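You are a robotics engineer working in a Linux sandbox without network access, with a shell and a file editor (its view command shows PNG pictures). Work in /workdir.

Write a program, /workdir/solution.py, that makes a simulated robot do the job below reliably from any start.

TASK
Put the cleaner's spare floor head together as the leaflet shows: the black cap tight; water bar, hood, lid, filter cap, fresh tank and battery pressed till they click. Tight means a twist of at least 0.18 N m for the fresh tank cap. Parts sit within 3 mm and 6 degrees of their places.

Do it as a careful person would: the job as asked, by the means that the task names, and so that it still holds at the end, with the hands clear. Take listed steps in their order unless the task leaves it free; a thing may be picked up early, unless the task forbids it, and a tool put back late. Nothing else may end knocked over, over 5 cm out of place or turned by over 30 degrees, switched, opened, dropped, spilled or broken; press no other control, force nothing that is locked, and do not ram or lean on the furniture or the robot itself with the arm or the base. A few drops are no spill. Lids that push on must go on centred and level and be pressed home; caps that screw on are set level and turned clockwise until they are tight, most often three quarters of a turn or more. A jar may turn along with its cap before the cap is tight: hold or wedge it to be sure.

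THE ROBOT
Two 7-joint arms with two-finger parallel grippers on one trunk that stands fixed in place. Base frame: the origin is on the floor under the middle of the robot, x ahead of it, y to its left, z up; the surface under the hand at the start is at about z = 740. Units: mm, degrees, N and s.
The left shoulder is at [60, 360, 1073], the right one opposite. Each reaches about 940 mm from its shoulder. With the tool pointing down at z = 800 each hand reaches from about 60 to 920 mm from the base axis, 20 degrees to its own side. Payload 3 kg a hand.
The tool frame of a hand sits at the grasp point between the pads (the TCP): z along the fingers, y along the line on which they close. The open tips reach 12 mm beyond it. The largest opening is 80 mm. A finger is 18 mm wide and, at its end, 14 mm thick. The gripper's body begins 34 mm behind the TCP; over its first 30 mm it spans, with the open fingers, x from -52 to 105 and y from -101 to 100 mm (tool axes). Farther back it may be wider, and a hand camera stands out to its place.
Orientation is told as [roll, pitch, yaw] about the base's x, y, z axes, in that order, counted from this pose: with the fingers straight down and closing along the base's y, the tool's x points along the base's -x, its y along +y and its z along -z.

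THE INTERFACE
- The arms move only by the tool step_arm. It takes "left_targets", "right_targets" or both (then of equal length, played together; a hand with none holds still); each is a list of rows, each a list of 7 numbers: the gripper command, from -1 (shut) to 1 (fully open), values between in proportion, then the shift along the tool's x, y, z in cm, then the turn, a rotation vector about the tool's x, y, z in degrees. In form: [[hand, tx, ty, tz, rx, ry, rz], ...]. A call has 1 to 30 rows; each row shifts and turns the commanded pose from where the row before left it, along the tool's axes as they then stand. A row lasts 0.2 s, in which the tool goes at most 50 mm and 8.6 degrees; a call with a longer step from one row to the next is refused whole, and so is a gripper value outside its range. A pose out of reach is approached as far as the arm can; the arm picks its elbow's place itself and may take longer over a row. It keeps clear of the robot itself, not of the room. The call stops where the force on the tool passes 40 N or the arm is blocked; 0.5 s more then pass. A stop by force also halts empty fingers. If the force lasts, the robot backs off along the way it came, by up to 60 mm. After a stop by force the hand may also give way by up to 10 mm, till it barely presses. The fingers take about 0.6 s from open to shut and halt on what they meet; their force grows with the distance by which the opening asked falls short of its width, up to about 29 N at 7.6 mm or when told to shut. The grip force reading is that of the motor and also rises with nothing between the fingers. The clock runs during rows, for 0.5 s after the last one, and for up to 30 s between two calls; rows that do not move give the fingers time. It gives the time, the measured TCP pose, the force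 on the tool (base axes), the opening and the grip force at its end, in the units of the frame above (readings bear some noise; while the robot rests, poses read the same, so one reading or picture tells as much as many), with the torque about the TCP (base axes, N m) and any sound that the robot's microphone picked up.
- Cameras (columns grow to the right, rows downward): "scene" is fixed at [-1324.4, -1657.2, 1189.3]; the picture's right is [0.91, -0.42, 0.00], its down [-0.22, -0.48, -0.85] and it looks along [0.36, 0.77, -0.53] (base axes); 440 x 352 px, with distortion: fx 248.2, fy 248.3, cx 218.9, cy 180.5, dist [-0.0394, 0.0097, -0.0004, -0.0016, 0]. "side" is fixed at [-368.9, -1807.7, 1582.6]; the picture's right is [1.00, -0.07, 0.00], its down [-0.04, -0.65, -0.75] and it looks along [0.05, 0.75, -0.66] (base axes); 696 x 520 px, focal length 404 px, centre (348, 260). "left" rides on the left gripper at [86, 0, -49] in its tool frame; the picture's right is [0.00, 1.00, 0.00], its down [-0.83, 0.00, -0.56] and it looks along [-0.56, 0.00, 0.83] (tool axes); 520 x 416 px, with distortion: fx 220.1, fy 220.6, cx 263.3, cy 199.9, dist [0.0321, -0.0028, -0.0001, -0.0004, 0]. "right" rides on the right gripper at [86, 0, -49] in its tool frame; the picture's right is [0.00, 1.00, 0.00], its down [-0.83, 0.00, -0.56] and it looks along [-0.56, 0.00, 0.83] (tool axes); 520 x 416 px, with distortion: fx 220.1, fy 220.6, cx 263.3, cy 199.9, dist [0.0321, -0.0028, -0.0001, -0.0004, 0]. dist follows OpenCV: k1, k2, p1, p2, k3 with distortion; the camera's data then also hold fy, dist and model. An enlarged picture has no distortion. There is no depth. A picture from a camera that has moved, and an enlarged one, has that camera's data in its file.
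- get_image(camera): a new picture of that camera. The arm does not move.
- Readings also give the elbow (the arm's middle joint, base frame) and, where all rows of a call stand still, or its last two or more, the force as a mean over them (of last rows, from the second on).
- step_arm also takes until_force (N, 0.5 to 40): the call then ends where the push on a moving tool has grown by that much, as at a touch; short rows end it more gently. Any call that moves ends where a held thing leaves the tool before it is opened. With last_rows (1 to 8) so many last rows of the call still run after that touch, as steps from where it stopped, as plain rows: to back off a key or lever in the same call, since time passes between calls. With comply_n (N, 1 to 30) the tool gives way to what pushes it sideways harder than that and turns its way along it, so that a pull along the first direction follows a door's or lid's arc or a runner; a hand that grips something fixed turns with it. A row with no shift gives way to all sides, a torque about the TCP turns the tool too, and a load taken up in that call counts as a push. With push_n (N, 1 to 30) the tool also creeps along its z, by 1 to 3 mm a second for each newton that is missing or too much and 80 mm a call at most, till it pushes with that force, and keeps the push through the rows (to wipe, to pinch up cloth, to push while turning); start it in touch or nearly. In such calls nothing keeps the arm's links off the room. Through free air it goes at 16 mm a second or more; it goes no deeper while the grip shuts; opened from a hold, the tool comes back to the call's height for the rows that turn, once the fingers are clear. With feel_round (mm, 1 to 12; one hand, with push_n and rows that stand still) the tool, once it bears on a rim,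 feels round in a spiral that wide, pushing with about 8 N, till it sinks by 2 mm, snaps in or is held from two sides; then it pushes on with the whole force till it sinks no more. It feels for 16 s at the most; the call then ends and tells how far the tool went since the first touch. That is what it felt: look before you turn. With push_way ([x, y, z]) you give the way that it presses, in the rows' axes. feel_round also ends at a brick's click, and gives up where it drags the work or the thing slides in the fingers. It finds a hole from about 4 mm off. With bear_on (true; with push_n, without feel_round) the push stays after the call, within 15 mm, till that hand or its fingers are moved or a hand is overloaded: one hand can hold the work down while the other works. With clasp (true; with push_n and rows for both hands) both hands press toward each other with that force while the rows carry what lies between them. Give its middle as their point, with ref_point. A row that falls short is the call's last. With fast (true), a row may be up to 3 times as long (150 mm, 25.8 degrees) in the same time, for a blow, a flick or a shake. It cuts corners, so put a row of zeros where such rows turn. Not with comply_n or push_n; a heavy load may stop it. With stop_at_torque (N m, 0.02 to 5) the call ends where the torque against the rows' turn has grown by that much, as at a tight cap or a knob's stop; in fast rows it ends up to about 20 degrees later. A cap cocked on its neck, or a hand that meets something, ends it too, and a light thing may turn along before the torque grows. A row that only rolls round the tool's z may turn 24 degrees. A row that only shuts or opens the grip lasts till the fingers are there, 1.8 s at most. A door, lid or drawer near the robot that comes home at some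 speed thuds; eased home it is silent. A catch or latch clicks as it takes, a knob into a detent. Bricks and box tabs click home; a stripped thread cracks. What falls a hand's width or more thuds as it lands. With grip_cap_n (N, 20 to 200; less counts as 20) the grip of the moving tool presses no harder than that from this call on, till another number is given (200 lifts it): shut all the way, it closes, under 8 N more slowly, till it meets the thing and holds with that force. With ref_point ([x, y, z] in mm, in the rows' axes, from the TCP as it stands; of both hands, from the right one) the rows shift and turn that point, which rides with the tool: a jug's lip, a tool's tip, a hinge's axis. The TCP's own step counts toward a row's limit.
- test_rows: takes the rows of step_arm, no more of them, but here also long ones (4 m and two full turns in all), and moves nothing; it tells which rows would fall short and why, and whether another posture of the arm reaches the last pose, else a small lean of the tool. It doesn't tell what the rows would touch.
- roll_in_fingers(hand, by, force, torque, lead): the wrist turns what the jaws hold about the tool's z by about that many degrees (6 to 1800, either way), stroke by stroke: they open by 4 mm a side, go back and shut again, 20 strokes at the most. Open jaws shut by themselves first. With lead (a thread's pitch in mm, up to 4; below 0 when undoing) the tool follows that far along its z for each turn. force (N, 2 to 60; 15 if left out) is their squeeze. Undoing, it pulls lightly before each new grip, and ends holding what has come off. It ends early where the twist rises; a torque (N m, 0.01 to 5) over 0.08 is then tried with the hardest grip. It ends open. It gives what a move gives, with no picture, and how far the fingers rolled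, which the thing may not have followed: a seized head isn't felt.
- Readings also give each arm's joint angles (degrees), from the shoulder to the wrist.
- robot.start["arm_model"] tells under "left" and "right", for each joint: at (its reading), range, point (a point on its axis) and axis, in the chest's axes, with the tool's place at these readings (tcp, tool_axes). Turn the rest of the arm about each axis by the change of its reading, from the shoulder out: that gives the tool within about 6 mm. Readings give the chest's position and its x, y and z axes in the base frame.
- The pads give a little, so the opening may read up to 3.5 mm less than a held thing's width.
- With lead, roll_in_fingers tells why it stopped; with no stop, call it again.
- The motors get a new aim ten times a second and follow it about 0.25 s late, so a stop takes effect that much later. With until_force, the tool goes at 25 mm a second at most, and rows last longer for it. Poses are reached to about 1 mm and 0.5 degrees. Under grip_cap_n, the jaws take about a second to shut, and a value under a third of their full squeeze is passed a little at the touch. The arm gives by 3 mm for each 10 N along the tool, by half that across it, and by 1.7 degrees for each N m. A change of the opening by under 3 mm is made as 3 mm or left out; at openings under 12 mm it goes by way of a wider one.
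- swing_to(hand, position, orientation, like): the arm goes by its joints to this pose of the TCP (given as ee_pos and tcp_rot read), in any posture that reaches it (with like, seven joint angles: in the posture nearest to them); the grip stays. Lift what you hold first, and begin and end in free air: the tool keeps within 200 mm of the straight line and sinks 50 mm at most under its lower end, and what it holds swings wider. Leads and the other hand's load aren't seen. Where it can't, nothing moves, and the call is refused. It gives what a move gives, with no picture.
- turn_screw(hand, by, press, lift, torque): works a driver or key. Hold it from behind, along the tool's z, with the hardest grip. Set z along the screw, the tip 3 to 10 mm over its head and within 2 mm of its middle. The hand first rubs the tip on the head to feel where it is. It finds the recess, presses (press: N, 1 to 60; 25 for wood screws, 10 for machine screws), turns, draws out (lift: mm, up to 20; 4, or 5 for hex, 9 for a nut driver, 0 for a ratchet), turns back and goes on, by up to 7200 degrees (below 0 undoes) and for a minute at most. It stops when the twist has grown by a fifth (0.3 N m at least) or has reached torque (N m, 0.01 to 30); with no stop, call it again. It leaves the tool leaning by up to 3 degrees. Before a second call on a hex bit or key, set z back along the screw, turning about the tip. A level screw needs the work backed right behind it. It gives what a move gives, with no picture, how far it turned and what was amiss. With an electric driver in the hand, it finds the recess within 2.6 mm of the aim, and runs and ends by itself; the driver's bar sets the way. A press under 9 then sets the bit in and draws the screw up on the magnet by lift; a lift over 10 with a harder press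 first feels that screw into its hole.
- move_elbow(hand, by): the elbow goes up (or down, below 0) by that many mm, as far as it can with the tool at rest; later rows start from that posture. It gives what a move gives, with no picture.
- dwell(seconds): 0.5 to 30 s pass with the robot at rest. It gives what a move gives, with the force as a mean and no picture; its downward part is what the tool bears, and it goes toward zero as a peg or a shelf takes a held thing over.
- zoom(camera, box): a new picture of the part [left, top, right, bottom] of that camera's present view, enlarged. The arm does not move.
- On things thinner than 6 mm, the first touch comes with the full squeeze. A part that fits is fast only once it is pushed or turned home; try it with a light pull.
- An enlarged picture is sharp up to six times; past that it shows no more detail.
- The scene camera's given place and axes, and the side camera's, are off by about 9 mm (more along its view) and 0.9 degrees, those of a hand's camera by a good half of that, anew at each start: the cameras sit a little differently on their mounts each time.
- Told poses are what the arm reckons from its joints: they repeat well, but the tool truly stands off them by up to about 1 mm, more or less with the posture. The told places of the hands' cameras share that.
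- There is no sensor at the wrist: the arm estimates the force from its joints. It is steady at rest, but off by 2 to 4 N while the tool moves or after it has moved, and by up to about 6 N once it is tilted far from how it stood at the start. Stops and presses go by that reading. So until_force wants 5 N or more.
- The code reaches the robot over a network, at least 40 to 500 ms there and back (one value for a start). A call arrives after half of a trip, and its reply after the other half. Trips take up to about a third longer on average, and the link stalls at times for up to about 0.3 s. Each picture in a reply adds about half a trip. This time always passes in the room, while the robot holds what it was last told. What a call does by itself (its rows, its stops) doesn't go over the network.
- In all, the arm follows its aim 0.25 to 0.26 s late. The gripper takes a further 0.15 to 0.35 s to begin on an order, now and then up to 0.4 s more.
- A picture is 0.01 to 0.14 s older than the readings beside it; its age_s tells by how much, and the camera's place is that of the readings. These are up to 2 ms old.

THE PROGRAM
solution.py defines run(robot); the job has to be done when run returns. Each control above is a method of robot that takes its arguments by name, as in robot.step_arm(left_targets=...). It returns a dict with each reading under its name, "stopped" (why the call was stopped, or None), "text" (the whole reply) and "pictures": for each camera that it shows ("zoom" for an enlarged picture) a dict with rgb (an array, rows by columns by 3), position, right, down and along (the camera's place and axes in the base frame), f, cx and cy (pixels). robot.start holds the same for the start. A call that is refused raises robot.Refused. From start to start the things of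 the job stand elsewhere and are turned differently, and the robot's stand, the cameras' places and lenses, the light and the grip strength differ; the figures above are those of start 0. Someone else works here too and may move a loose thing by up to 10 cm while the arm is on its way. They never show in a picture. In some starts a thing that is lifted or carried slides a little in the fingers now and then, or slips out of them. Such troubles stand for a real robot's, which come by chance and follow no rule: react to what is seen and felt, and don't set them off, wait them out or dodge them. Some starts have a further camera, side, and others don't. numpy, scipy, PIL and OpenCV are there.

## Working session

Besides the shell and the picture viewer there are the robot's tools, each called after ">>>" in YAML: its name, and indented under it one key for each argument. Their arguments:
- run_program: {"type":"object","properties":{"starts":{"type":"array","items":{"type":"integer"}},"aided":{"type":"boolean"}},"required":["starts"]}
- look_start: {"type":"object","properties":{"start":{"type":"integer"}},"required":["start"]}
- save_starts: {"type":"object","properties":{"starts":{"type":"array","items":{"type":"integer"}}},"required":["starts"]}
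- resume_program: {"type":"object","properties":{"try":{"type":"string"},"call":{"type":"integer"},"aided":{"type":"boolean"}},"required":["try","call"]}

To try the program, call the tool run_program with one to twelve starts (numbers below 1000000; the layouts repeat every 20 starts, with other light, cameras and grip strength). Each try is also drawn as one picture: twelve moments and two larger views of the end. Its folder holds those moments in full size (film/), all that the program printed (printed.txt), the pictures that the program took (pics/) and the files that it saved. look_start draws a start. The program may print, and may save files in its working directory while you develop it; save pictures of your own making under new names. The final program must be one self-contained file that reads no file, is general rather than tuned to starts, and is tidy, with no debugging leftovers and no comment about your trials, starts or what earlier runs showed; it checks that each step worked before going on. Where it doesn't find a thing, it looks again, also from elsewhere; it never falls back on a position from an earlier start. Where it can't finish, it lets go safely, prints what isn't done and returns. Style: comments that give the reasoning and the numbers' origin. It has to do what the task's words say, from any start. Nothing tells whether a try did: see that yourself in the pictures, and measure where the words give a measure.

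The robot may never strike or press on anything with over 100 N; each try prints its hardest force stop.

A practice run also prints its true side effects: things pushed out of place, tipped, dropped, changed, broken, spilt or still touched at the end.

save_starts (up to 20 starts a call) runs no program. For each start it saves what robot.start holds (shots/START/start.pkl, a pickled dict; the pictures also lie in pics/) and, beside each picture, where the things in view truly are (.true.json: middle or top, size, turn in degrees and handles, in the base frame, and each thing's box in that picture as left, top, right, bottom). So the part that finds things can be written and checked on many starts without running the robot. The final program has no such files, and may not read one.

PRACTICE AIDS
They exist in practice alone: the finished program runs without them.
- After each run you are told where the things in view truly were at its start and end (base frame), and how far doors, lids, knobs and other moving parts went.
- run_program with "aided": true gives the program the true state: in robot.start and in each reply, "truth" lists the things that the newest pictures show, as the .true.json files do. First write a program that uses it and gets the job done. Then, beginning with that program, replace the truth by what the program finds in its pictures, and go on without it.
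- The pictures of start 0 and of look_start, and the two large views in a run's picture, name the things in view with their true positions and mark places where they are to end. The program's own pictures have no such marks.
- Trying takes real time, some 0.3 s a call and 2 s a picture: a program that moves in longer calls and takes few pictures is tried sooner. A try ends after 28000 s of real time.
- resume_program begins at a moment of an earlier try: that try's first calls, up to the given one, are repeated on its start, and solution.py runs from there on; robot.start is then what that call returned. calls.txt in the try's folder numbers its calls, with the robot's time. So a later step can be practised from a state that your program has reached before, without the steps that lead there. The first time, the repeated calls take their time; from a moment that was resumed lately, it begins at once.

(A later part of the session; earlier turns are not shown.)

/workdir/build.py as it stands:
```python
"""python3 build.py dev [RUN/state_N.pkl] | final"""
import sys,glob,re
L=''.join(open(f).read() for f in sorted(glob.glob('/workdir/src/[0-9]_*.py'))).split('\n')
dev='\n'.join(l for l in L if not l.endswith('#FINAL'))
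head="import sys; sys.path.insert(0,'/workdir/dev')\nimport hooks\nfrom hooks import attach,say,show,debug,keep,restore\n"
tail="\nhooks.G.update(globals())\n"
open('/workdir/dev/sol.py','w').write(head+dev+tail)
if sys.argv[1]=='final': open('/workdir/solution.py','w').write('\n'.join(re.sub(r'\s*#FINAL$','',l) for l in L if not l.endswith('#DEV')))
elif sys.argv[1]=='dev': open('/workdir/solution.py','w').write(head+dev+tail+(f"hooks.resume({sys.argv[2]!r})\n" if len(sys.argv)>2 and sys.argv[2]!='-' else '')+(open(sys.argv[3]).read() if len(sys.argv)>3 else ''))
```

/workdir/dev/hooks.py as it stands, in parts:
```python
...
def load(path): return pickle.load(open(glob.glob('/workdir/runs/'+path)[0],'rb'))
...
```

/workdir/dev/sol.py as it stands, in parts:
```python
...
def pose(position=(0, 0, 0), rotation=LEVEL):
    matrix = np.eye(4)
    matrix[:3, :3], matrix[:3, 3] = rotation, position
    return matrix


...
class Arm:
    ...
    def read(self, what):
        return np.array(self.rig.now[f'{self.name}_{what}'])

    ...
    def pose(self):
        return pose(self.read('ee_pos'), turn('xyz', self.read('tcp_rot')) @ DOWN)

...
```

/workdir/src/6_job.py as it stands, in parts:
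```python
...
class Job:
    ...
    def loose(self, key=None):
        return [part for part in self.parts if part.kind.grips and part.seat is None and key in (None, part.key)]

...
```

View /workdir/runs/035_start80/film.png

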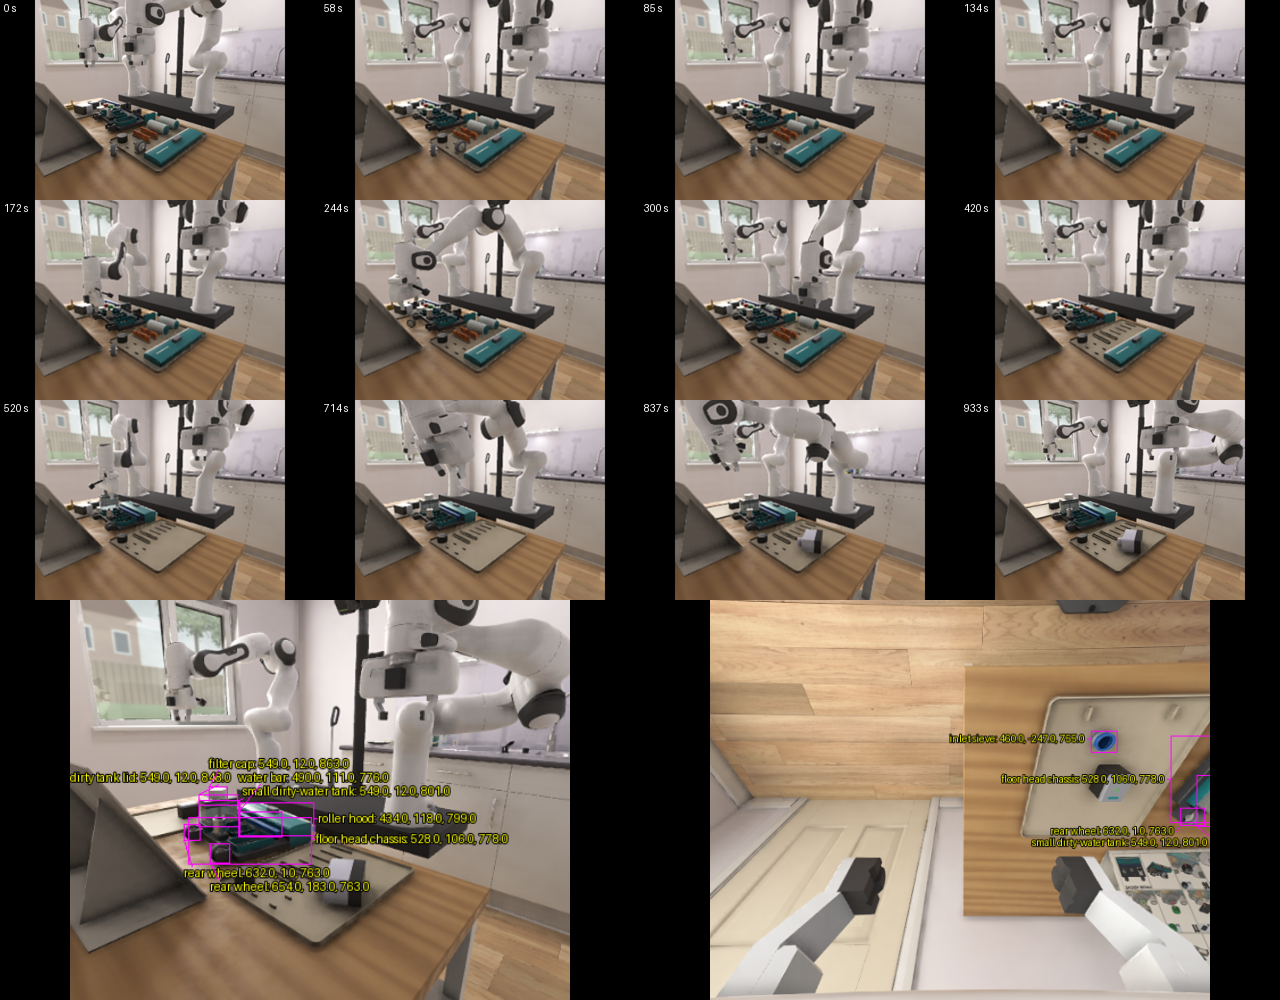

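```bash
cd /workdir; cmp solution.py dev/final_v2.py; ls runs/035_start80; tail -75 runs/035_start80/calls.txt | cut -c1-220; cat dev/mv.sh
```

```text
calls.txt
film
film.png
pics
printed.txt
solution.py
354 749.4 s step_arm
355 751.2 s step_arm
356 752.8 s step_arm
357 759.3 s step_arm
358 762.0 s step_arm
359 763.7 s step_arm
360 765.5 s step_arm
361 769.5 s step_arm
362 769.9 s get_image
363 772.2 s step_arm
364 772.5 s get_image
365 775.9 s step_arm
366 776.2 s get_image
367 778.7 s step_arm
368 779.0 s get_image
369 781.3 s step_arm
370 784.1 s step_arm
371 784.5 s get_image
372 786.9 s step_arm
373 787.2 s get_image
374 794.1 s step_arm
375 797.0 s step_arm
376 797.4 s zoom
377 800.5 s step_arm
378 803.6 s step_arm
379 805.5 s step_arm
380 807.1 s step_arm
381 812.9 s step_arm
382 814.1 s step_arm
383 815.1 s step_arm
384 821.0 s step_arm
385 823.4 s step_arm
386 825.2 s step_arm
387 827.1 s step_arm
388 830.8 s step_arm
389 834.5 s step_arm
390 834.8 s get_image
391 837.0 s step_arm
392 840.8 s step_arm
393 844.6 s step_arm
394 844.9 s get_image
395 847.1 s step_arm
396 850.9 s step_arm
397 854.8 s step_arm
398 855.1 s get_image
399 857.2 s step_arm
400 861.1 s step_arm
401 864.8 s step_arm
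402 865.1 s get_image
403 867.4 s step_arm
404 871.3 s step_arm
405 875.1 s step_arm
406 875.4 s get_image
407 877.5 s step_arm
408 881.4 s step_arm
409 885.1 s step_arm
410 885.5 s get_image
411 887.7 s step_arm
412 891.6 s step_arm
413 895.5 s step_arm
414 895.8 s get_image
415 898.0 s step_arm
416 902.0 s step_arm
417 905.9 s step_arm
418 906.2 s get_image
419 908.4 s step_arm
420 912.4 s step_arm
421 916.2 s step_arm
422 916.5 s get_image
423 918.9 s step_arm
424 922.9 s step_arm
425 926.8 s step_arm
426 927.1 s get_image
427 929.2 s step_arm
428 933.3 s step_arm
#!/bin/bash
# mv.sh RUN pattern before after
grep -n -m${5:-1} -B${3:-3} -A${4:-3} -E "$2" runs/$1/moves.txt | sed -E "s/, 'push_way': \[[^]]*\]//; s/^[0-9]+[-:] *//; s/, /,/g; s/ step / /" | cut -c1-${W:-200}
```

```bash
cd /workdir && ls runs/035_start80/pics | tail -52 | grep json | tr '\n' ' '; python3 - <<'E'
import json,glob,numpy as np
for f in sorted(glob.glob('/workdir/runs/035_start80/pics/*.json'))[-28:]:
    d=json.load(open(f)); print(f.split('/')[-1],np.round(d['position']),np.round(d['along'],2),np.round(d['right'],2))
E
sed -n 325,356p runs/035_start80/calls.txt | tr '\n' ';'; ls runs/035_start80/film; cat dev/hooks.py | head -120
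```

```text
364_zoom.json 371_zoom.json 383_left.json 385_left.json 387_left.json 390_left.json 393_right.json 395_right.json 398_zoom.json 409_left.json 411_left.json 413_left.json 415_left.json 418_right.json 420_right.json 424_zoom.json 438_left.json 443_left.json 447_left.json 451_left.json 455_left.json 460_left.json 464_left.json 468_left.json 472_left.json 476_left.json 348_zoom.json [497. -57. 952.] [ 0.34  0.44 -0.83] [-0.8  0.6 -0. ]
362_zoom.json [494. -55. 993.] [ 0.36  0.43 -0.82] [-0.77  0.64 -0.  ]
364_zoom.json [ 584. -195.  900.] [-0.28  0.49 -0.82] [-0.87 -0.5   0.  ]
371_zoom.json [497. -57. 959.] [ 0.34  0.45 -0.83] [-0.8  0.6 -0. ]
383_left.json [ 480.   98. 1108.] [ 0.18  0.   -0.98] [-0.  1.  0.]
385_left.json [ 634.  120. 1109.] [ 0.17 -0.   -0.98] [ 0.  1. -0.]
387_left.json [ 661.  446. 1109.] [ 0.17 -0.   -0.98] [ 0.  1. -0.]
390_left.json [ 480.  449. 1109.] [ 0.18 -0.   -0.98] [ 0.  1. -0.]
393_right.json [ 480. -249. 1110.] [ 0.18 -0.   -0.98] [-0.  1. -0.]
395_right.json [ 661. -254. 1110.] [ 0.18 -0.   -0.98] [-0.  1. -0.]
398_zoom.json [ 707. -156.  921.] [-0.55 -0.11 -0.83] [ 0.21 -0.98 -0.  ]
409_left.json [ 480.  100. 1110.] [ 0.18 -0.   -0.98] [-0.  1. -0.]
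411_left.json [ 634.  121. 1110.] [ 0.18 -0.   -0.98] [-0.  1. -0.]
413_left.json [ 660.  445. 1110.] [ 0.18  0.   -0.98] [0. 1. 0.]
415_left.json [ 480.  450. 1108.] [ 0.18  0.   -0.98] [0. 1. 0.]
418_right.json [ 481. -250. 1108.] [ 0.17  0.   -0.98] [-0.  1.  0.]
420_right.json [ 660. -255. 1109.] [ 0.17  0.   -0.98] [-0.  1.  0.]
424_zoom.json [529. 557. 919.] [ 0.28 -0.49 -0.83] [0.87 0.5  0.  ]
438_left.json [ 479.   99. 1110.] [ 0.18 -0.   -0.98] [ 0.  1. -0.]
443_left.json [ 481.   98. 1109.] [ 0.18  0.   -0.98] [-0.  1.  0.]
447_left.json [ 481.   99. 1108.] [ 0.18  0.   -0.98] [-0.  1.  0.]
451_left.json [ 481.   99. 1108.] [ 0.18  0.   -0.98] [0. 1. 0.]
455_left.json [ 481.   99. 1109.] [ 0.18  0.   -0.98] [-0.  1. -0.]
460_left.json [ 482.   99. 1108.] [ 0.18  0.   -0.98] [0. 1. 0.]
464_left.json [ 481.   99. 1110.] [ 0.18 -0.   -0.98] [-0.  1. -0.]
468_left.json [ 480.   98. 1109.] [ 0.18 -0.   -0.98] [0. 1. 0.]
472_left.json [ 480.   99. 1109.] [ 0.18  0.   -0.98] [0. 1. 0.]
476_left.json [ 480.   98. 1110.] [ 0.17  0.   -0.98] [-0.  1.  0.]
325 682.1 s step_arm;326 682.4 s zoom;327 684.1 s step_arm;328 685.8 s step_arm;329 688.1 s step_arm;330 690.2 s step_arm;331 692.2 s step_arm;332 694.3 s step_arm;333 695.3 s step_arm;334 697.6 s step_arm;335 699.4 s step_arm;336 703.8 s step_arm;337 707.7 s step_arm;338 708.0 s get_image;339 710.3 s step_arm;340 710.6 s get_image;341 713.9 s step_arm;342 714.2 s get_image;343 716.6 s step_arm;344 717.0 s get_image;345 719.2 s step_arm;346 722.0 s step_arm;347 722.4 s get_image;348 724.8 s step_arm;349 725.1 s get_image;350 737.8 s step_arm;351 744.0 s step_arm;352 744.3 s zoom;353 746.1 s step_arm;354 749.4 s step_arm;355 751.2 s step_arm;356 752.8 s step_arm;00_0s.png
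01_58s.png
02_85s.png
03_134s.png
04_172s.png
05_244s.png
06_300s.png
07_420s.png
08_520s.png
09_714s.png
10_837s.png
11_933s.png
"""practice hooks, put before the program in the practice build only"""
import sys,pickle,time,glob; sys.path.insert(0,'/workdir/dev')
import numpy as np,cv2
np.set_printoptions(suppress=True,precision=2,linewidth=220)
from rec import Rec
G={}; S=dict(rb=None,n=0,t0=time.time(),resume=None)
def attach(robot):
    S['rb']=Rec(robot,0); return S['rb']
def say(*a): print(*a,file=S['rb'].file if S['rb'] else sys.stdout,flush=True); (S['rb'] and str(a[0]).startswith(('TROUBLE','ALL DONE')) and print(*a))
def show(T): return np.round(np.r_[T[:3,3],G['rotvec'](T[:3,:3])],1)
def draw(v,items,hiding=None):
    im=(255*(v.rgb[:,:,::-1]/255.)**.6).astype(np.uint8).copy(); cover=None if hiding is None else v.cover(hiding)
    for m,T in items:
        i=v.visible_edges(m,T,cover)
        for u in np.round(v.project(G['apply'](T,m.edge[i]))).astype(int): im[u[1],max(u[0]-1,0):u[0]+1]=(0,0,255)
    return im
def debug(tag,v,items,hiding=None):
    rb=S['rb']
    if not rb: return
    im=draw(v,items,hiding); cv2.putText(im,f"{S['n']} #{rb.n} {tag}",(3,14),0,.5,(255,255,255),1); cv2.imwrite(f"ov_{S['n']:03d}.jpg",im); S['n']+=1
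    for r in rb.log:
        if r['pic']['rgb'] is v.rgb: r.setdefault('fits',[]).append((tag,v.pose,v.cast,[(next((k for k in G['MODELS'] if G['MODELS'][k] is m),'?'),T) for m,T in items]))
def keep(J,done):
    rb=S['rb']
    pickle.dump(dict(now={k:v for k,v in J.rig.now.items() if k!='pictures'},pictures={k:p for k,p in rb.start['pictures'].items() if k in('left','right')},parts=[{k:v for k,v in vars(p).items() if k not in('kind','model')} for p in J.parts],arms=[(a.mount,a.cast,a.opening,a.aim) for a in J.arms],n=rb.n,done=done,ground=J.ground,clicks=J.rig.clicks),open(f'state_{done}.pkl','wb'))
    print(f"[step {done} at call {rb.n}, {time.time()-S['t0']:.0f} s]",file=rb.file)
def load(path): return pickle.load(open(glob.glob('/workdir/runs/'+path)[0],'rb'))
def put(J,D):
    for p,d in zip(J.parts,D['parts']): vars(p).update(d)
    for a,x in zip(J.arms,D['arms']): a.mount,a.cast,a.opening,a.aim=x
    J.ground=D['ground']; J.rig.clicks=D['clicks']
def resume(path):
    S['pattern']=path
def restore(J):
    D=S['resume']
    if not D: return 0
    put(J,D); return D['done'] or -1
_attach=attach
def attach(robot):
    rb=_attach(robot)
    if S.get('pattern') and robot.start['time_s']>0:
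        for f in sorted(glob.glob('/workdir/runs/'+S['pattern']+'*/state_*.pkl'),reverse=True):
            D=pickle.load(open(f,'rb'))
            if abs(D['now']['time_s']-robot.start['time_s'])<.35 and all(np.abs(np.subtract(D['now'][k],robot.start[k])).max()<1.5 for k in('left_ee_pos','right_ee_pos')): S['resume']=D; print('resumed',f,file=rb.file); break
        else: raise SystemExit('no state')
    D=S['resume']
    if D: rb.start={**D['now'],**rb.start,'pictures':D['pictures']}; rb.start.pop('heard',None); rb.state.update(D['now']); rb.n=D['n']
    return rb
```

```bash
cd /workdir && python3 build.py dev - && cat dev/rec.py | head -60
```

```text
"""recording wrapper round the robot, for practice only"""
import pickle,time,sys
class Rec:
    def __init__(s,robot,verbose=True):
        s._r=robot; s.start=robot.start; s.Refused=robot.Refused; s.log=[]; s.tag=''; s.state={k:v for k,v in robot.start.items() if k not in('pictures','text')}; s.verbose=verbose; s.n=0; s.calls=0; s.limit=1400; s.t0=time.time(); s.file=open('moves.txt','w')
    def __getattr__(s,name):
        f=getattr(s._r,name)
        def call(**a):
            s.calls+=1
            if s.calls>s.limit or time.time()-s.t0>4000: raise SystemExit('practice cap')
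            r=f(**a); s.n+=1
            s.state.update({k:v for k,v in r.items() if k not in('pictures','text')})
            if name in('get_image','zoom'):
                h=a['camera']; st=s.state
                s.log.append(dict(hand=h,tag=s.tag,pic=r['pictures']['zoom' if name=='zoom' else h],zoom=name=='zoom',box=a.get('box'),call=s.n,truth=r.get('truth'),
                   **({k:st[h+'_'+v] for k,v in dict(pos='ee_pos',rot='tcp_rot',w='grip_width',q='joint angles').items()} if h in('left','right') else {}),
                   both={g:(st[g+'_ee_pos'],st[g+'_tcp_rot']) for g in('left','right')}))
            elif name!='test_rows':
                h=a.get('hand') or ('left' if 'left_targets' in a else 'right')
                extra=[l for l in r['text'].split('\n') if not l.startswith(('stopped','time_s','left_','right_','chest','left joints','right joints')) and l.strip()]
                opt={k:v for k,v in a.items() if 'targets' not in k and k!='hand'}
                s.out(bool(opt or extra or r['stopped']),f"   #{s.n} {r['time_s']:.0f}s {name[:4]} {h[0]} {r[h+'_ee_pos']} {r[h+'_tcp_rot']} F{r[h+'_force']} T{r[h+'_torque']} w{r[h+'_grip_width']} g{r[h+'_finger_force']}",opt or '',('STOP '+str(r['stopped'])[:400 if 'limit' in r['stopped'] else 90]) if r['stopped'] else '',*extra, ('q'+str([round(x) for x in r[h+'_joint angles']])) if s.verbose==3 else '')
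            return r
        return call
    def out(s,loud,*a):
        print(*a,file=s.file,flush=True)
        if loud and s.verbose>1: print(*a)
    def save(s): pickle.dump(s.log,open('recs.pkl','wb'))
```

>>> run_program:
  starts: [80,89,90,92,93,94]
  aided: true

```text
start 80: the program ran to its end; ended at 1303 s after 541 calls; force stops 0; side effects: none; picture: runs/036_start80/film.png
truly, at the start (base frame, mm): floor head chassis middle [528.0, 106.0, 778.0], turned -97.0 degrees; rear wheel middle [673.0, 427.0, 766.0], turned -90.0 degrees; short roller middle [431.0, 359.0, 767.0], turned -90.0 degrees; lint comb middle [569.0, 359.0, 758.0], turned -90.0 degrees; rear wheel middle [750.0, 373.0, 762.0], turned 140.0 degrees; short roller middle [508.0, 359.0, 767.0], turned -90.0 degrees; lint comb middle [611.0, 359.0, 758.0], turned -90.0 degrees; small dirty-water tank middle [782.0, -180.0, 779.0], turned -5.0 degrees; dirt basket middle [652.0, -303.0, 777.0], turned -90.0 degrees; red float middle [470.0, -183.0, 756.0], turned -90.0 degrees; foam filter middle [470.0, -117.0, 755.0], turned -90.0 degrees; inlet sieve middle [460.0, -247.0, 755.0], turned -90.0 degrees; water bar middle [414.0, -215.0, 757.0], turned -90.0 degrees; roller hood middle [552.0, 500.0, 763.0], turned 0.0 degrees; dirty tank lid middle [524.0, -303.0, 757.0], turned -90.0 degrees; filter cap middle [542.0, -119.0, 757.0], turned -90.0 degrees
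truly, at the end (base frame, mm): floor head chassis middle [528.0, 106.0, 778.0], turned -97.0 degrees; rear wheel middle [632.0, 1.0, 763.0], turned -97.0 degrees; short roller middle [435.0, 185.0, 765.0], turned -97.0 degrees; lint comb middle [470.0, 182.0, 776.0], turned -97.0 degrees; rear wheel middle [655.0, 183.0, 763.0], turned 83.0 degrees; short roller middle [419.0, 50.0, 765.0], turned -97.0 degrees; lint comb middle [453.0, 47.0, 776.0], turned -97.0 degrees; small dirty-water tank middle [549.0, 11.0, 801.0], turned 83.0 degrees; dirt basket middle [549.0, 10.0, 799.0], turned -97.0 degrees; red float middle [549.0, 11.0, 782.0], turned -23.0 degrees; foam filter middle [470.0, -117.0, 755.0], turned -90.0 degrees; inlet sieve middle [437.0, -242.0, 755.0], turned -106.0 degrees; water bar middle [490.0, 111.0, 776.0], turned -97.0 degrees; roller hood middle [434.0, 118.0, 799.0], turned -97.0 degrees; dirty tank lid middle [505.0, -320.0, 757.0], turned 70.0 degrees; filter cap middle [542.0, -119.0, 757.0], turned -90.0 degrees
TROUBLE dirty it slipped from the fingers
TROUBLE lid it slipped from the fingers
TROUBLE lid no grip is found for it
TROUBLE lid no grip is found for it
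TROUBLE lid no grip is found for it
TROUBLE lid no grip is found for it
TROUBLE lid no grip is found for it
TROUBLE lid no grip is found for it
TROUBLE lid no grip is found for it
TROUBLE lid no grip is found for it
TROUBLE lid no grip is found for it
TROUBLE lid no grip is found for it
TROUBLE lid no grip is found for it
Stopped: no grip is found for it. Not fitted: lid, foam filter, filter cap, fresh tank, sieve, black cap, battery.

start 89: the program ran to its end; ended at 1032 s after 503 calls; force stops 0; side effects: none; picture: runs/036_start89/film.png
truly, at the start (base frame, mm): floor head chassis middle [428.0, 135.0, 778.0], turned -91.0 degrees; rear wheel middle [544.0, 439.0, 766.0], turned 5.0 degrees; short roller middle [331.0, 409.0, 767.0], turned -90.0 degrees; lint comb middle [469.0, 409.0, 758.0], turned -90.0 degrees; rear wheel middle [643.0, 392.0, 762.0], turned 164.0 degrees; short roller middle [408.0, 409.0, 767.0], turned -90.0 degrees; lint comb middle [511.0, 409.0, 758.0], turned -90.0 degrees; small dirty-water tank middle [542.0, -74.0, 783.0], turned -89.0 degrees; dirt basket middle [547.0, -252.0, 777.0], turned -89.0 degrees; red float middle [363.0, -135.0, 756.0], turned -89.0 degrees; foam filter middle [362.0, -69.0, 755.0], turned -89.0 degrees; inlet sieve middle [354.0, -200.0, 755.0], turned -89.0 degrees; water bar middle [308.0, -168.0, 757.0], turned -89.0 degrees; roller hood middle [452.0, 550.0, 763.0], turned 0.0 degrees; dirty tank lid middle [419.0, -255.0, 757.0], turned -89.0 degrees; filter cap middle [434.0, -70.0, 757.0], turned -89.0 degrees
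truly, at the end (base frame, mm): floor head chassis middle [428.0, 135.0, 778.0], turned -91.0 degrees; rear wheel middle [541.0, 41.0, 763.0], turned 89.0 degrees; short roller middle [328.0, 206.0, 765.0], turned -91.0 degrees; lint comb middle [362.0, 205.0, 776.0], turned -91.0 degrees; rear wheel middle [545.0, 224.0, 763.0], turned -91.0 degrees; short roller middle [325.0, 68.0, 765.0], turned -91.0 degrees; lint comb middle [359.0, 69.0, 776.0], turned -91.0 degrees; small dirty-water tank middle [458.0, 43.0, 801.0], turned 89.0 degrees; dirt basket middle [459.0, 44.0, 799.0], turned -91.0 degrees; foam filter middle [459.0, 43.0, 860.0], turned -112.0 degrees; inlet sieve middle [439.0, 227.0, 847.0], turned -49.0 degrees; water bar middle [390.0, 136.0, 776.0], turned -91.0 degrees; roller hood middle [333.0, 137.0, 799.0], turned -91.0 degrees; dirty tank lid middle [458.0, 43.0, 848.0], turned -91.0 degrees; filter cap middle [458.0, 43.0, 863.0], turned -105.0 degrees; small fresh-water tank middle [462.0, 227.0, 806.0], turned -91.0 degrees
TROUBLE wheel the jaws did not close on it
ALL DONE 1028.0 clicks 6

start 90: the program ran to its end; ended at 1021 s after 569 calls; force stops 0; side effects: none; picture: runs/036_start90/film.png
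truly, at the start (base frame, mm): floor head chassis middle [451.0, 97.0, 778.0], turned -84.0 degrees; rear wheel middle [647.0, 388.0, 762.0], turned -124.0 degrees; short roller middle [331.0, 359.0, 767.0], turned -90.0 degrees; lint comb middle [469.0, 359.0, 758.0], turned -90.0 degrees; rear wheel middle [573.0, 373.0, 766.0], turned -90.0 degrees; short roller middle [408.0, 359.0, 767.0], turned -90.0 degrees; lint comb middle [511.0, 359.0, 758.0], turned -90.0 degrees; small dirty-water tank middle [550.0, -125.0, 783.0], turned -90.0 degrees; dirt basket middle [552.0, -303.0, 777.0], turned -90.0 degrees; red float middle [370.0, -183.0, 756.0], turned -90.0 degrees; foam filter middle [370.0, -117.0, 755.0], turned -90.0 degrees; inlet sieve middle [360.0, -247.0, 755.0], turned -90.0 degrees; water bar middle [314.0, -215.0, 757.0], turned -90.0 degrees; roller hood middle [452.0, 500.0, 763.0], turned 0.0 degrees; dirty tank lid middle [424.0, -303.0, 757.0], turned -90.0 degrees; filter cap middle [442.0, -119.0, 757.0], turned -90.0 degrees
truly, at the end (base frame, mm): floor head chassis middle [451.0, 97.0, 778.0], turned -84.0 degrees; rear wheel middle [557.0, 201.0, 763.0], turned -84.0 degrees; short roller middle [343.0, 154.0, 765.0], turned -84.0 degrees; lint comb middle [377.0, 157.0, 776.0], turned -83.0 degrees; rear wheel middle [577.0, 19.0, 763.0], turned -84.0 degrees; short roller middle [358.0, 19.0, 765.0], turned -84.0 degrees; lint comb middle [393.0, 22.0, 776.0], turned -83.0 degrees; small dirty-water tank middle [493.0, 10.0, 801.0], turned -84.0 degrees; dirt basket middle [494.0, 10.0, 799.0], turned -84.0 degrees; red float middle [493.0, 10.0, 782.0], turned -127.0 degrees; inlet sieve middle [450.0, 190.0, 847.0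], turned -12.0 degrees; water bar middle [414.0, 93.0, 776.0], turned -84.0 degrees; roller hood middle [357.0, 87.0, 799.0], turned -84.0 degrees; dirty tank lid middle [493.0, 10.0, 848.0], turned -83.0 degrees; filter cap middle [493.0, 10.0, 863.0], turned -143.0 degrees; small fresh-water tank middle [473.0, 192.0, 806.0], turned -84.0 degrees
TROUBLE cap it does not sit in its place
ALL DONE 1016.4 clicks 6

start 92: the program ran to its end; ended at 896 s after 486 calls; force stops 1, the hardest at 40 N; side effects: none; picture: runs/036_start92/film.png
truly, at the start (base frame, mm): floor head chassis middle [413.0, 156.0, 778.0], turned -93.0 degrees; rear wheel middle [573.0, 477.0, 766.0], turned -90.0 degrees; short roller middle [331.0, 409.0, 767.0], turned -90.0 degrees; lint comb middle [469.0, 409.0, 758.0], turned -90.0 degrees; rear wheel middle [573.0, 423.0, 766.0], turned -90.0 degrees; short roller middle [408.0, 409.0, 767.0], turned -90.0 degrees; lint comb middle [511.0, 409.0, 758.0], turned -90.0 degrees; small dirty-water tank middle [535.0, -75.0, 783.0], turned -87.0 degrees; dirt basket middle [545.0, -253.0, 777.0], turned -87.0 degrees; red float middle [358.0, -142.0, 756.0], turned -87.0 degrees; foam filter middle [354.0, -76.0, 755.0], turned -87.0 degrees; inlet sieve middle [351.0, -207.0, 755.0], turned -87.0 degrees; water bar middle [303.0, -177.0, 757.0], turned -87.0 degrees; roller hood middle [452.0, 550.0, 763.0], turned 0.0 degrees; dirty tank lid middle [417.0, -259.0, 757.0], turned -87.0 degrees; filter cap middle [426.0, -75.0, 757.0], turned -87.0 degrees
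truly, at the end (base frame, mm): floor head chassis middle [412.0, 157.0, 778.0], turned -93.0 degrees; rear wheel middle [522.0, 58.0, 763.0], turned -93.0 degrees; short roller middle [313.0, 231.0, 765.0], turned 87.0 degrees; lint comb middle [349.0, 228.0, 776.0], turned -93.0 degrees; rear wheel middle [532.0, 242.0, 763.0], turned -93.0 degrees; short roller middle [307.0, 95.0, 765.0], turned -93.0 degrees; lint comb middle [341.0, 93.0, 776.0], turned -93.0 degrees; small dirty-water tank middle [439.0, 64.0, 801.0], turned 87.0 degrees; red float middle [438.0, 64.0, 782.0], turned -140.0 degrees; foam filter middle [440.0, 63.0, 860.0], turned -120.0 degrees; water bar middle [374.0, 159.0, 776.0], turned -93.0 degrees; roller hood middle [317.0, 162.0, 799.0], turned -93.0 degrees; dirty tank lid middle [439.0, 64.0, 848.0], turned -93.0 degrees; filter cap middle [439.0, 64.0, 863.0], turned -105.0 degrees; small fresh-water tank middle [449.0, 247.0, 806.0], turned -93.0 degrees; fresh tank cap middle [426.0, 248.0, 848.0], turned -16.0 degrees
ALL DONE 891.3 clicks 6

start 93: the program ran to its end; ended at 1046 s after 510 calls; force stops 0; side effects: none; picture: runs/036_start93/film.png
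truly, at the start (base frame, mm): floor head chassis middle [445.0, -5.0, 778.0], turned -88.0 degrees; rear wheel middle [573.0, 327.0, 766.0], turned -90.0 degrees; short roller middle [331.0, 259.0, 767.0], turned -90.0 degrees; lint comb middle [469.0, 259.0, 758.0], turned -90.0 degrees; rear wheel middle [645.0, 272.0, 762.0], turned 162.0 degrees; short roller middle [408.0, 259.0, 767.0], turned -90.0 degrees; lint comb middle [511.0, 259.0, 758.0], turned -90.0 degrees; small dirty-water tank middle [550.0, -239.0, 783.0], turned -90.0 degrees; dirt basket middle [552.0, -417.0, 777.0], turned -90.0 degrees; red float middle [378.0, -311.0, 756.0], turned 107.0 degrees; foam filter middle [370.0, -231.0, 755.0], turned -90.0 degrees; inlet sieve middle [360.0, -361.0, 755.0], turned -90.0 degrees; water bar middle [314.0, -329.0, 757.0], turned -90.0 degrees; roller hood middle [452.0, 400.0, 763.0], turned 0.0 degrees; dirty tank lid middle [424.0, -417.0, 757.0], turned -90.0 degrees; filter cap middle [442.0, -233.0, 757.0], turned -90.0 degrees
truly, at the end (base frame, mm): floor head chassis middle [445.0, -5.0, 778.0], turned -88.0 degrees; rear wheel middle [565.0, -93.0, 763.0], turned 92.0 degrees; short roller middle [341.0, 60.0, 765.0], turned -88.0 degrees; lint comb middle [376.0, 62.0, 776.0], turned -88.0 degrees; rear wheel middle [558.0, 91.0, 763.0], turned -89.0 degrees; short roller middle [346.0, -76.0, 765.0], turned -88.0 degrees; lint comb middle [381.0, -74.0, 776.0], turned -88.0 degrees; small dirty-water tank middle [481.0, -95.0, 801.0], turned -88.0 degrees; dirt basket middle [482.0, -94.0, 799.0], turned -88.0 degrees; red float middle [482.0, -94.0, 782.0], turned -175.0 degrees; foam filter middle [482.0, -94.0, 860.0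], turned -152.0 degrees; inlet sieve middle [451.0, 88.0, 847.0], turned 16.0 degrees; water bar middle [407.0, -6.0, 776.0], turned -88.0 degrees; roller hood middle [350.0, -8.0, 799.0], turned -88.0 degrees; dirty tank lid middle [481.0, -95.0, 848.0], turned -88.0 degrees; filter cap middle [481.0, -95.0, 863.0], turned -103.0 degrees
TROUBLE comb it is not where it was
ALL DONE 1041.2 clicks 6

start 94: the program ran to its end; ended at 916 s after 493 calls; force stops 0; side effects: none; picture: runs/036_start94/film.png
truly, at the start (base frame, mm): floor head chassis middle [508.0, 157.0, 778.0], turned -96.0 degrees; rear wheel middle [623.0, 477.0, 766.0], turned -90.0 degrees; short roller middle [381.0, 409.0, 767.0], turned -90.0 degrees; lint comb middle [519.0, 409.0, 758.0], turned -90.0 degrees; rear wheel middle [623.0, 423.0, 766.0], turned -90.0 degrees; short roller middle [458.0, 409.0, 767.0], turned -90.0 degrees; lint comb middle [577.0, 429.0, 758.0], turned 87.0 degrees; small dirty-water tank middle [603.0, -85.0, 783.0], turned -91.0 degrees; dirt basket middle [603.0, -263.0, 777.0], turned -91.0 degrees; red float middle [409.0, -127.0, 756.0], turned -107.0 degrees; foam filter middle [423.0, -75.0, 755.0], turned -91.0 degrees; inlet sieve middle [411.0, -205.0, 755.0], turned -91.0 degrees; water bar middle [366.0, -172.0, 757.0], turned -91.0 degrees; roller hood middle [502.0, 550.0, 763.0], turned 0.0 degrees; dirty tank lid middle [475.0, -261.0, 757.0], turned -91.0 degrees; filter cap middle [495.0, -78.0, 757.0], turned -91.0 degrees
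truly, at the end (base frame, mm): floor head chassis middle [508.0, 157.0, 778.0], turned -96.0 degrees; rear wheel middle [632.0, 237.0, 763.0], turned -96.0 degrees; short roller middle [413.0, 235.0, 765.0], turned -96.0 degrees; rear wheel middle [614.0, 54.0, 763.0], turned -96.0 degrees; short roller middle [400.0, 100.0, 765.0], turned -96.0 degrees; small dirty-water tank middle [531.0, 63.0, 801.0], turned 84.0 degrees; dirt basket middle [532.0, 63.0, 799.0], turned -96.0 degrees; red float middle [531.0, 63.0, 782.0], turned -125.0 degrees; foam filter middle [532.0, 63.0, 860.0], turned -48.0 degrees; inlet sieve middle [526.0, 249.0, 846.0], turned -6.0 degrees; water bar middle [470.0, 161.0, 776.0], turned -96.0 degrees; roller hood middle [413.0, 167.0, 799.0], turned -95.0 degrees; dirty tank lid middle [531.0, 63.0, 848.0], turned -96.0 degrees; filter cap middle [531.0, 63.0, 863.0], turned -156.0 degrees; small fresh-water tank middle [549.0, 246.0, 806.0], turned -96.0 degrees; fresh tank cap middle [526.0, 248.0, 847.0], turned -122.0 degrees
ALL DONE 912.2 clicks 6
```

```bash
cd /workdir && W=170 dev/mv.sh 036_start80 'TROUBLE lid it slipped' 16 22 1; ls runs/036_start80/ov_* | tail -3
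```

```text
#211 440s r [548.6,10.7,865.8] [0.2,0.1,82.6] F[0.1,0.6,0.6] T[0.02,-0.15,0.05] w30.0 g42.0   
#212 442s r [548.8,10.6,826.7] [0.2,0.1,82.6] F[0.3,0.7,-0.7] T[0.14,-0.13,-0.01] w30.0 g41.2 {'until_force': 8}  
short 0.4 off [-0.  -0.2] drop 36.0
#213 444s r [549.0,10.6,826.7] [0.2,0.1,82.6] F[0.4,0.7,-0.7] T[0.15,-0.14,-0.01] w39.0 g0.0 {'grip_cap_n': 200}  
#214 446s r [548.6,10.6,871.9] [0.2,0.0,82.6] F[-1.1,1.6,-1.4] T[-0.04,-0.29,0.05] w39.0 g0.2   
#215 448s r [548.2,11.1,868.0] [-0.5,0.0,82.6] F[-0.1,0.8,0.3] T[0.05,-0.19,0.12] w80.0 g0.0   
check [-0.   0.3  1.3 -0.1 -0.3 -0. ] 0.79 free [ 1.3  0.4  2.7  0.1 -1.  -0.1] 0.8
[step 11 at call 216,453 s]
lid right cost 2.6 pick [ 523.7 -303.7  772.4    0.6   -0.6   89.8] place [548.6  10.4 861.5   0.2  -0.1  83.2] room 10 10
#217 452s r [524.7,-303.5,851.9] [0.1,0.0,89.7] F[-0.1,0.0,-0.9] T[0.17,-0.28,0.15] w80.0 g0.0   
seen [0.1 0.  0.2 0.6 0.9 0.2] 0.72 0.75 [0.9 0.9]
#219 454s r [524.7,-302.9,827.8] [0.1,0.0,90.2] F[-1.2,0.2,0.7] T[0.08,-0.32,0.07] w56.2 g0.1   
#220 458s r [524.8,-303.1,772.6] [0.1,0.0,90.2] F[-0.2,1.0,-0.2] T[0.05,-0.27,0.15] w56.2 g0.1 {'until_force': 8}  
#221 459s r [524.7,-303.2,772.6] [0.0,0.0,90.2] F[-0.1,1.1,-0.2] T[0.05,-0.25,0.15] w41.0 g41.4 {'grip_cap_n': 200}  
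#222 461s r [524.7,-303.5,802.8] [0.0,0.0,90.1] F[-0.6,0.4,-1.7] T[0.13,-0.33,-0.12] w41.0 g41.8   
#223 463s r [532.4,-195.6,887.8] [-0.1,0.1,87.6] F[-1.1,0.8,-0.2] T[0.0,-0.33,-0.01] w22.6 g0.1  STOP stopped in row 7 (right hand): the held thing left the tool; the com
TROUBLE lid it slipped from the fingers
#224 464s r [532.3,-195.4,893.1] [-0.1,0.1,87.6] F[-0.7,0.7,-0.7] T[0.11,-0.22,-0.06] w0.0 g32.6   
#225 466s r [532.4,-195.3,893.1] [-0.1,0.1,87.6] F[-0.7,0.8,-0.7] T[0.09,-0.21,-0.05] w48.4 g0.0 {'grip_cap_n': 200}  
#226 468s r [531.9,-195.5,938.2] [-0.1,0.1,87.6] F[0.2,1.0,-1.8] T[-0.02,-0.14,-0.1] w48.4 g0.1   
#227 472s r [580.8,-264.7,950.0] [0.2,24.1,-0.1] F[-0.2,1.0,0.0] T[0.09,-0.15,0.15] w80.0 g0.1   
#229 474s r [680.3,-194.8,950.2] [0.1,24.1,0.0] F[-0.5,0.4,-0.2] T[0.15,-0.37,-0.02] w80.0 g0.1   
#231 477s r [580.5,-124.9,949.9] [0.1,23.9,0.0] F[0.0,-0.3,-0.9] T[0.24,-0.06,0.08] w80.0 g0.3   
again lid 0.38 [ 504.5 -322.   768.5 -145.6 -102.7   -6.5]
#233 482s r [400.3,-500.1,1080.2] [0.2,0.1,0.0] F[-0.7,0.9,-1.0] T[-0.04,-0.14,-0.01] w80.0 g0.2   
#234 485s l [538.2,99.1,1029.6] [0.5,24.0,0.1] F[0.6,1.5,0.4] T[-0.3,0.16,0.04] w80.0 g0.1   
#236 488s l [692.5,120.2,1029.3] [0.1,24.2,0.0] F[-0.1,0.4,1.0] T[-0.26,-0.01,-0.06] w80.0 g0.0   
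#238 492s l [720.0,445.7,1030.3] [0.0,24.2,0.0] F[0.5,-0.4,0.1] T[-0.14,0.01,-0.02] w80.0 g0.0   
#240 494s l [538.4,449.8,1030.1] [0.1,23.9,0.0] F[0.4,-0.5,0.1] T[-0.01,0.05,-0.1] w80.0 g0.0   
#242 497s l [400.2,500.0,1079.0] [0.0,-0.1,0.0] F[-0.4,-0.5,-1.2] T[-0.08,-0.15,-0.04] w80.0 g0.1   
#243 500s r [538.8,-249.8,1030.3] [-0.3,23.7,-0.2] F[-1.3,0.3,-0.6] T[0.11,-0.25,0.07] w80.0 g0.1   
#245 503s r [719.1,-254.7,1029.9] [0.0,24.1,0.0] F[-0.7,0.3,-0.4] T[0.14,-0.2,-0.1] w80.0 g0.1   
#247 507s r [399.9,-500.6,1080.2] [0.0,0.0,0.2] F[0.8,1.1,0.2] T[0.12,-0.09,0.1] w80.0 g0.1   
#248 510s l [497.6,150.0,1030.0] [0.1,23.8,0.0] F[0.6,1.0,0.3] T[-0.11,0.24,0.1] w80.0 g0.1   
#250 514s l [708.6,149.9,1029.6] [0.1,23.9,-0.1] F[0.3,0.3,0.1] T[-0.08,0.2,-0.03] w80.0 g0.1   
#252 517s l [708.9,499.8,1030.3] [0.1,23.8,-0.1] F[1.1,-1.0,-0.2] T[-0.05,0.16,0.05] w80.0 g0.0   
#254 520s l [499.1,499.9,1030.3] [0.1,23.8,0.0] F[0.7,-0.3,-0.4] T[-0.05,0.0,0.0] w80.0 g0.0   
#256 523s l [400.1,500.5,1080.3] [-0.1,0.1,-0.1] F[-0.2,-0.1,0.4] T[0.07,-0.24,0.09] w80.0 g0.1   
#257 526s r [498.4,-199.8,1029.9] [-0.1,23.8,0.0] F[-0.9,0.7,-0.6] T[0.09,-0.22,0.11] w80.0 g0.0   
runs/036_start80/ov_126.jpg
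runs/036_start80/ov_127.jpg
runs/036_start80/ov_128.jpg
```

```bash
cd /workdir && grep -h -E "slipped|slid" runs/0[23]*/moves.txt | sort | uniq -c; grep -l "slipped" runs/0[23]*/moves.txt; for r in $(grep -l "slipped" runs/0[23]*/moves.txt); do echo $r; grep -B2 "TROUBLE.*slipped" $r | cut -c1-190; done
```

```text
      1 TROUBLE bar it slipped from the fingers
      1 TROUBLE dirty it slipped from the fingers
      1 TROUBLE foam it slipped from the fingers
      1 TROUBLE lid it slipped from the fingers
      2 TROUBLE roller it slipped from the fingers
runs/025_start39/moves.txt
runs/031_start41/moves.txt
runs/034_start71/moves.txt
runs/036_start80/moves.txt
runs/025_start39/moves.txt
   #58 124s step l [481.6, 309.0, 775.4] [-0.2, 0.0, -89.6] F[-1.2, -0.6, 2.9] T[0.0, -0.19, -0.07] w44.9 g32.9   
   #59 126s step l [481.1, 309.2, 805.8] [-0.1, 0.0, -89.6] F[0.3, 0.4, 0.4] T[-0.14, -0.02, -0.08] w24.8 g0.1  STOP stopped in row 4 (left hand): the held thing left the tool; the commanded
TROUBLE roller it slipped from the fingers
runs/031_start41/moves.txt
   #211 428s step l [420.7, -166.5, 768.3] [-0.2, -0.6, -120.4] F[0.2, 1.7, 0.0] T[-0.4, 0.37, 0.04] w24.3 g15.2   
   #212 430s step l [420.8, -166.4, 798.0] [-0.1, -0.6, -120.5] F[-0.1, 0.6, -2.1] T[-0.17, 0.07, 0.01] w30.4 g0.0   
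TROUBLE foam it slipped from the fingers
runs/034_start71/moves.txt
   #61 111s step l [458.7, 409.1, 804.6] [-0.1, -0.4, -90.1] F[2.0, -1.8, -1.4] T[0.21, 0.29, 0.03] w45.0 g33.4   
   #62 114s step l [484.2, 265.2, 871.9] [0.0, 0.1, -51.7] F[1.6, 0.6, -0.4] T[-0.14, 0.09, 0.05] w0.0 g24.9  STOP stopped in row 8 (left hand): the held thing left the tool; the commanded p
TROUBLE roller it slipped from the fingers
--
   #136 279s step l [356.5, -181.6, 773.5] [-0.1, -0.2, -89.2] F[0.1, -0.7, 0.2] T[-0.09, 0.16, 0.22] w13.1 g33.1 {'grip_cap_n': 200}  
   #137 281s step l [356.1, -181.1, 803.2] [-0.1, -0.2, -89.2] F[1.9, -2.2, -1.6] T[0.09, 0.16, -0.04] w0.0 g23.1  STOP stopped in row 4 (left hand): the held thing left the tool; the comman
TROUBLE bar it slipped from the fingers
runs/036_start80/moves.txt
   #161 342s step r [782.0, -179.8, 838.9] [0.0, -0.5, 85.1] F[0.0, 0.6, -0.8] T[0.09, -0.21, 0.06] w56.2 g41.6   
   #162 344s step r [761.0, -162.4, 933.5] [-0.1, -0.3, 93.3] F[-1.3, 0.5, -1.1] T[-0.03, -0.19, 0.01] w2.3 g0.1  STOP stopped in row 5 (right hand): the held thing left the tool; the comman
TROUBLE dirty it slipped from the fingers
--
   #222 461s step r [524.7, -303.5, 802.8] [0.0, 0.0, 90.1] F[-0.6, 0.4, -1.7] T[0.13, -0.33, -0.12] w41.0 g41.8   
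   #223 463s step r [532.4, -195.6, 887.8] [-0.1, 0.1, 87.6] F[-1.1, 0.8, -0.2] T[0.0, -0.33, -0.01] w22.6 g0.1  STOP stopped in row 7 (right hand): the held thing left the tool; the command
TROUBLE lid it slipped from the fingers
```

```bash
cd /workdir && grep -n "DEV\|FINAL" src/6_job.py | tail -22 | cut -c1-200; cat > dev/x_80.py <<'E'
def attach(robot):
    rb=hooks._attach(robot); rb.verbose=3
    rb.out=lambda loud,*a:print(*a,file=rb.file,flush=True)
    D=hooks.load('036_start80/state_11.pkl'); hooks.S['resume']=D
    rb.start={**D['now'],**rb.start,'pictures':D['pictures']}; rb.start.pop('heard',None); rb.n=335
    print({k:v for k,v in robot.start.items() if 'joint' in k or 'pos' in k or 'elbow' in k})
    return rb
def restore(J):
    D=hooks.S['resume']; hooks.put(J,D)
    for a in J.arms: a.aim=a.pose; a.opening=float(a.read('grip_width'))
    for key,place,_ in STEPS[11:14]:
        p=J.loose(key)[0]; p.seat=pose(place); p.pose=J.chassis.pose@p.seat
    return 14
STEPS=STEPS[:15]
E
python3 build.py dev - dev/x_80.py; sed -n '/^def run/,$p' src/6_job.py
```

```text
418:        debug('hover ' + part.key, view, [(model, place)])  #DEV
437:            say(' seat', np.round(place[:3, 3] - about, 1), round(met, 2))  #DEV
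446:                say(' holder', np.round((move @ place - place)[:3, 3], 1), round(met, 2))  #DEV
493:                say(' pressed', round(arm.pose[2, 3] - spot[2], 1), home)  #DEV
511:            say(' short', round(short, 1), 'off', np.round((arm.pose - goal)[:2, 3], 1), 'drop', round(drop, 1))  #DEV
518:                say(' felt', round(short, 1), 'off', np.round((arm.pose - goal)[:2, 3], 1))  #DEV
520:            say(' pushed', round(arm.pose[2, 3] - goal[2, 3], 1), clicked) if pressed else 0  #DEV
544:            say(' check', show(inv(due) @ place), round(met, 2), 'free', show(inv(due) @ free), round(better, 2))  #DEV
547:            debug('check ' + part.key, views[-1], [(part.model, place)])  #DEV
624:            say(' turned', round(turned), np.round(twists, 2), round(borne[-1], 2), 'clicks', self.rig.clicks)  #DEV
710:                say('TROUBLE', key, reason[:100])  #DEV
740:    robot = attach(robot)  #DEV
742:    done = restore(job)  #DEV
744:        if not done:  #DEV
745:          job.begin()  #DEV
746:        job.begin()  #FINAL
747:        for step in STEPS:  #FINAL
748:        for step in STEPS[max(done, 0):]:  #DEV
749:            done = max(done, 0); keep(job, done)  #DEV
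753:        say('ALL DONE', job.rig.now['time_s'], 'clicks', job.rig.clicks)  #DEV
755:        say('GAVE UP', reason)  #DEV
757:    finally: robot.save()  #DEV
def run(robot):
    robot = attach(robot)  #DEV
    job, done = Job(robot), 0
    done = restore(job)  #DEV
    try:
        if not done:  #DEV
          job.begin()  #DEV
        job.begin()  #FINAL
        for step in STEPS:  #FINAL
        for step in STEPS[max(done, 0):]:  #DEV
            done = max(done, 0); keep(job, done)  #DEV
            job.do_step(*step)
            job.close_catches()
            done += 1
        say('ALL DONE', job.rig.now['time_s'], 'clicks', job.rig.clicks)  #DEV
    except (Unfinished, Trouble) as reason:
        say('GAVE UP', reason)  #DEV
        print(f'Stopped: {reason}. Not fitted: ' + ', '.join(KINDS[key].name for key, _, _ in STEPS[done:]) + '.')
    finally: robot.save()  #DEV
    job.withdraw()
```

>>> resume_program:
  try: "035_start80"
  call: 335
  aided: true

```text
start 80: the program ran to its end; ended at 882 s after 77 calls; force stops 0; side effects: none; picture: runs/037_start80/film.png
truly, at the start (base frame, mm): floor head chassis middle [528.0, 106.0, 778.0], turned -97.0 degrees; rear wheel middle [673.0, 427.0, 766.0], turned -90.0 degrees; short roller middle [431.0, 359.0, 767.0], turned -90.0 degrees; lint comb middle [569.0, 359.0, 758.0], turned -90.0 degrees; rear wheel middle [750.0, 373.0, 762.0], turned 140.0 degrees; short roller middle [508.0, 359.0, 767.0], turned -90.0 degrees; lint comb middle [611.0, 359.0, 758.0], turned -90.0 degrees; small dirty-water tank middle [782.0, -180.0, 779.0], turned -5.0 degrees; dirt basket middle [652.0, -303.0, 777.0], turned -90.0 degrees; red float middle [470.0, -183.0, 756.0], turned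 -90.0 degrees; foam filter middle [470.0, -117.0, 755.0], turned -90.0 degrees; inlet sieve middle [460.0, -247.0, 755.0], turned -90.0 degrees; water bar middle [414.0, -215.0, 757.0], turned -90.0 degrees; roller hood middle [552.0, 500.0, 763.0], turned 0.0 degrees; dirty tank lid middle [524.0, -303.0, 757.0], turned -90.0 degrees; filter cap middle [542.0, -119.0, 757.0], turned -90.0 degrees
truly, at the end (base frame, mm): floor head chassis middle [528.0, 106.0, 778.0], turned -97.0 degrees; rear wheel middle [632.0, 1.0, 763.0], turned 83.0 degrees; short roller middle [435.0, 186.0, 765.0], turned -97.0 degrees; lint comb middle [453.0, 47.0, 776.0], turned -97.0 degrees; rear wheel middle [654.0, 183.0, 763.0], turned -97.0 degrees; short roller middle [419.0, 51.0, 765.0], turned -97.0 degrees; lint comb middle [470.0, 181.0, 776.0], turned -97.0 degrees; small dirty-water tank middle [549.0, 11.0, 801.0], turned 83.0 degrees; dirt basket middle [549.0, 11.0, 799.0], turned -97.0 degrees; red float middle [549.0, 11.0, 782.0], turned -23.0 degrees; foam filter middle [550.0, 12.0, 860.0], turned -126.0 degrees; inlet sieve middle [460.0, -247.0, 755.0], turned -90.0 degrees; water bar middle [490.0, 111.0, 776.0], turned -97.0 degrees; roller hood middle [434.0, 118.0, 799.0], turned -97.0 degrees; dirty tank lid middle [549.0, 11.0, 848.0], turned -97.0 degrees; filter cap middle [549.0, 11.0, 863.0], turned -155.0 degrees
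{'left_ee_pos': [400.7, 500.4, 1079.4], 'left_joint angles': [18.3, -40.5, -36.2, 147.9, -24.3, 68.6, -1.4], 'left_elbow': [-71.0, 455.1, 1356.8], 'right_ee_pos': [549.6, 11.9, 910.9], 'right_joint angles': [46.7, 22.8, -10.1, 113.0, 5.9, 44.1, -20.0], 'right_elbow': [205.9, -225.9, 1332.9], "right joints allow a turn about the tool's z of": [170.0, -230.0], 'chest position': [-0.1, 0.2, 1072.9]}
TROUBLE fresh it is not where it was
ALL DONE 875.3 clicks 3
```

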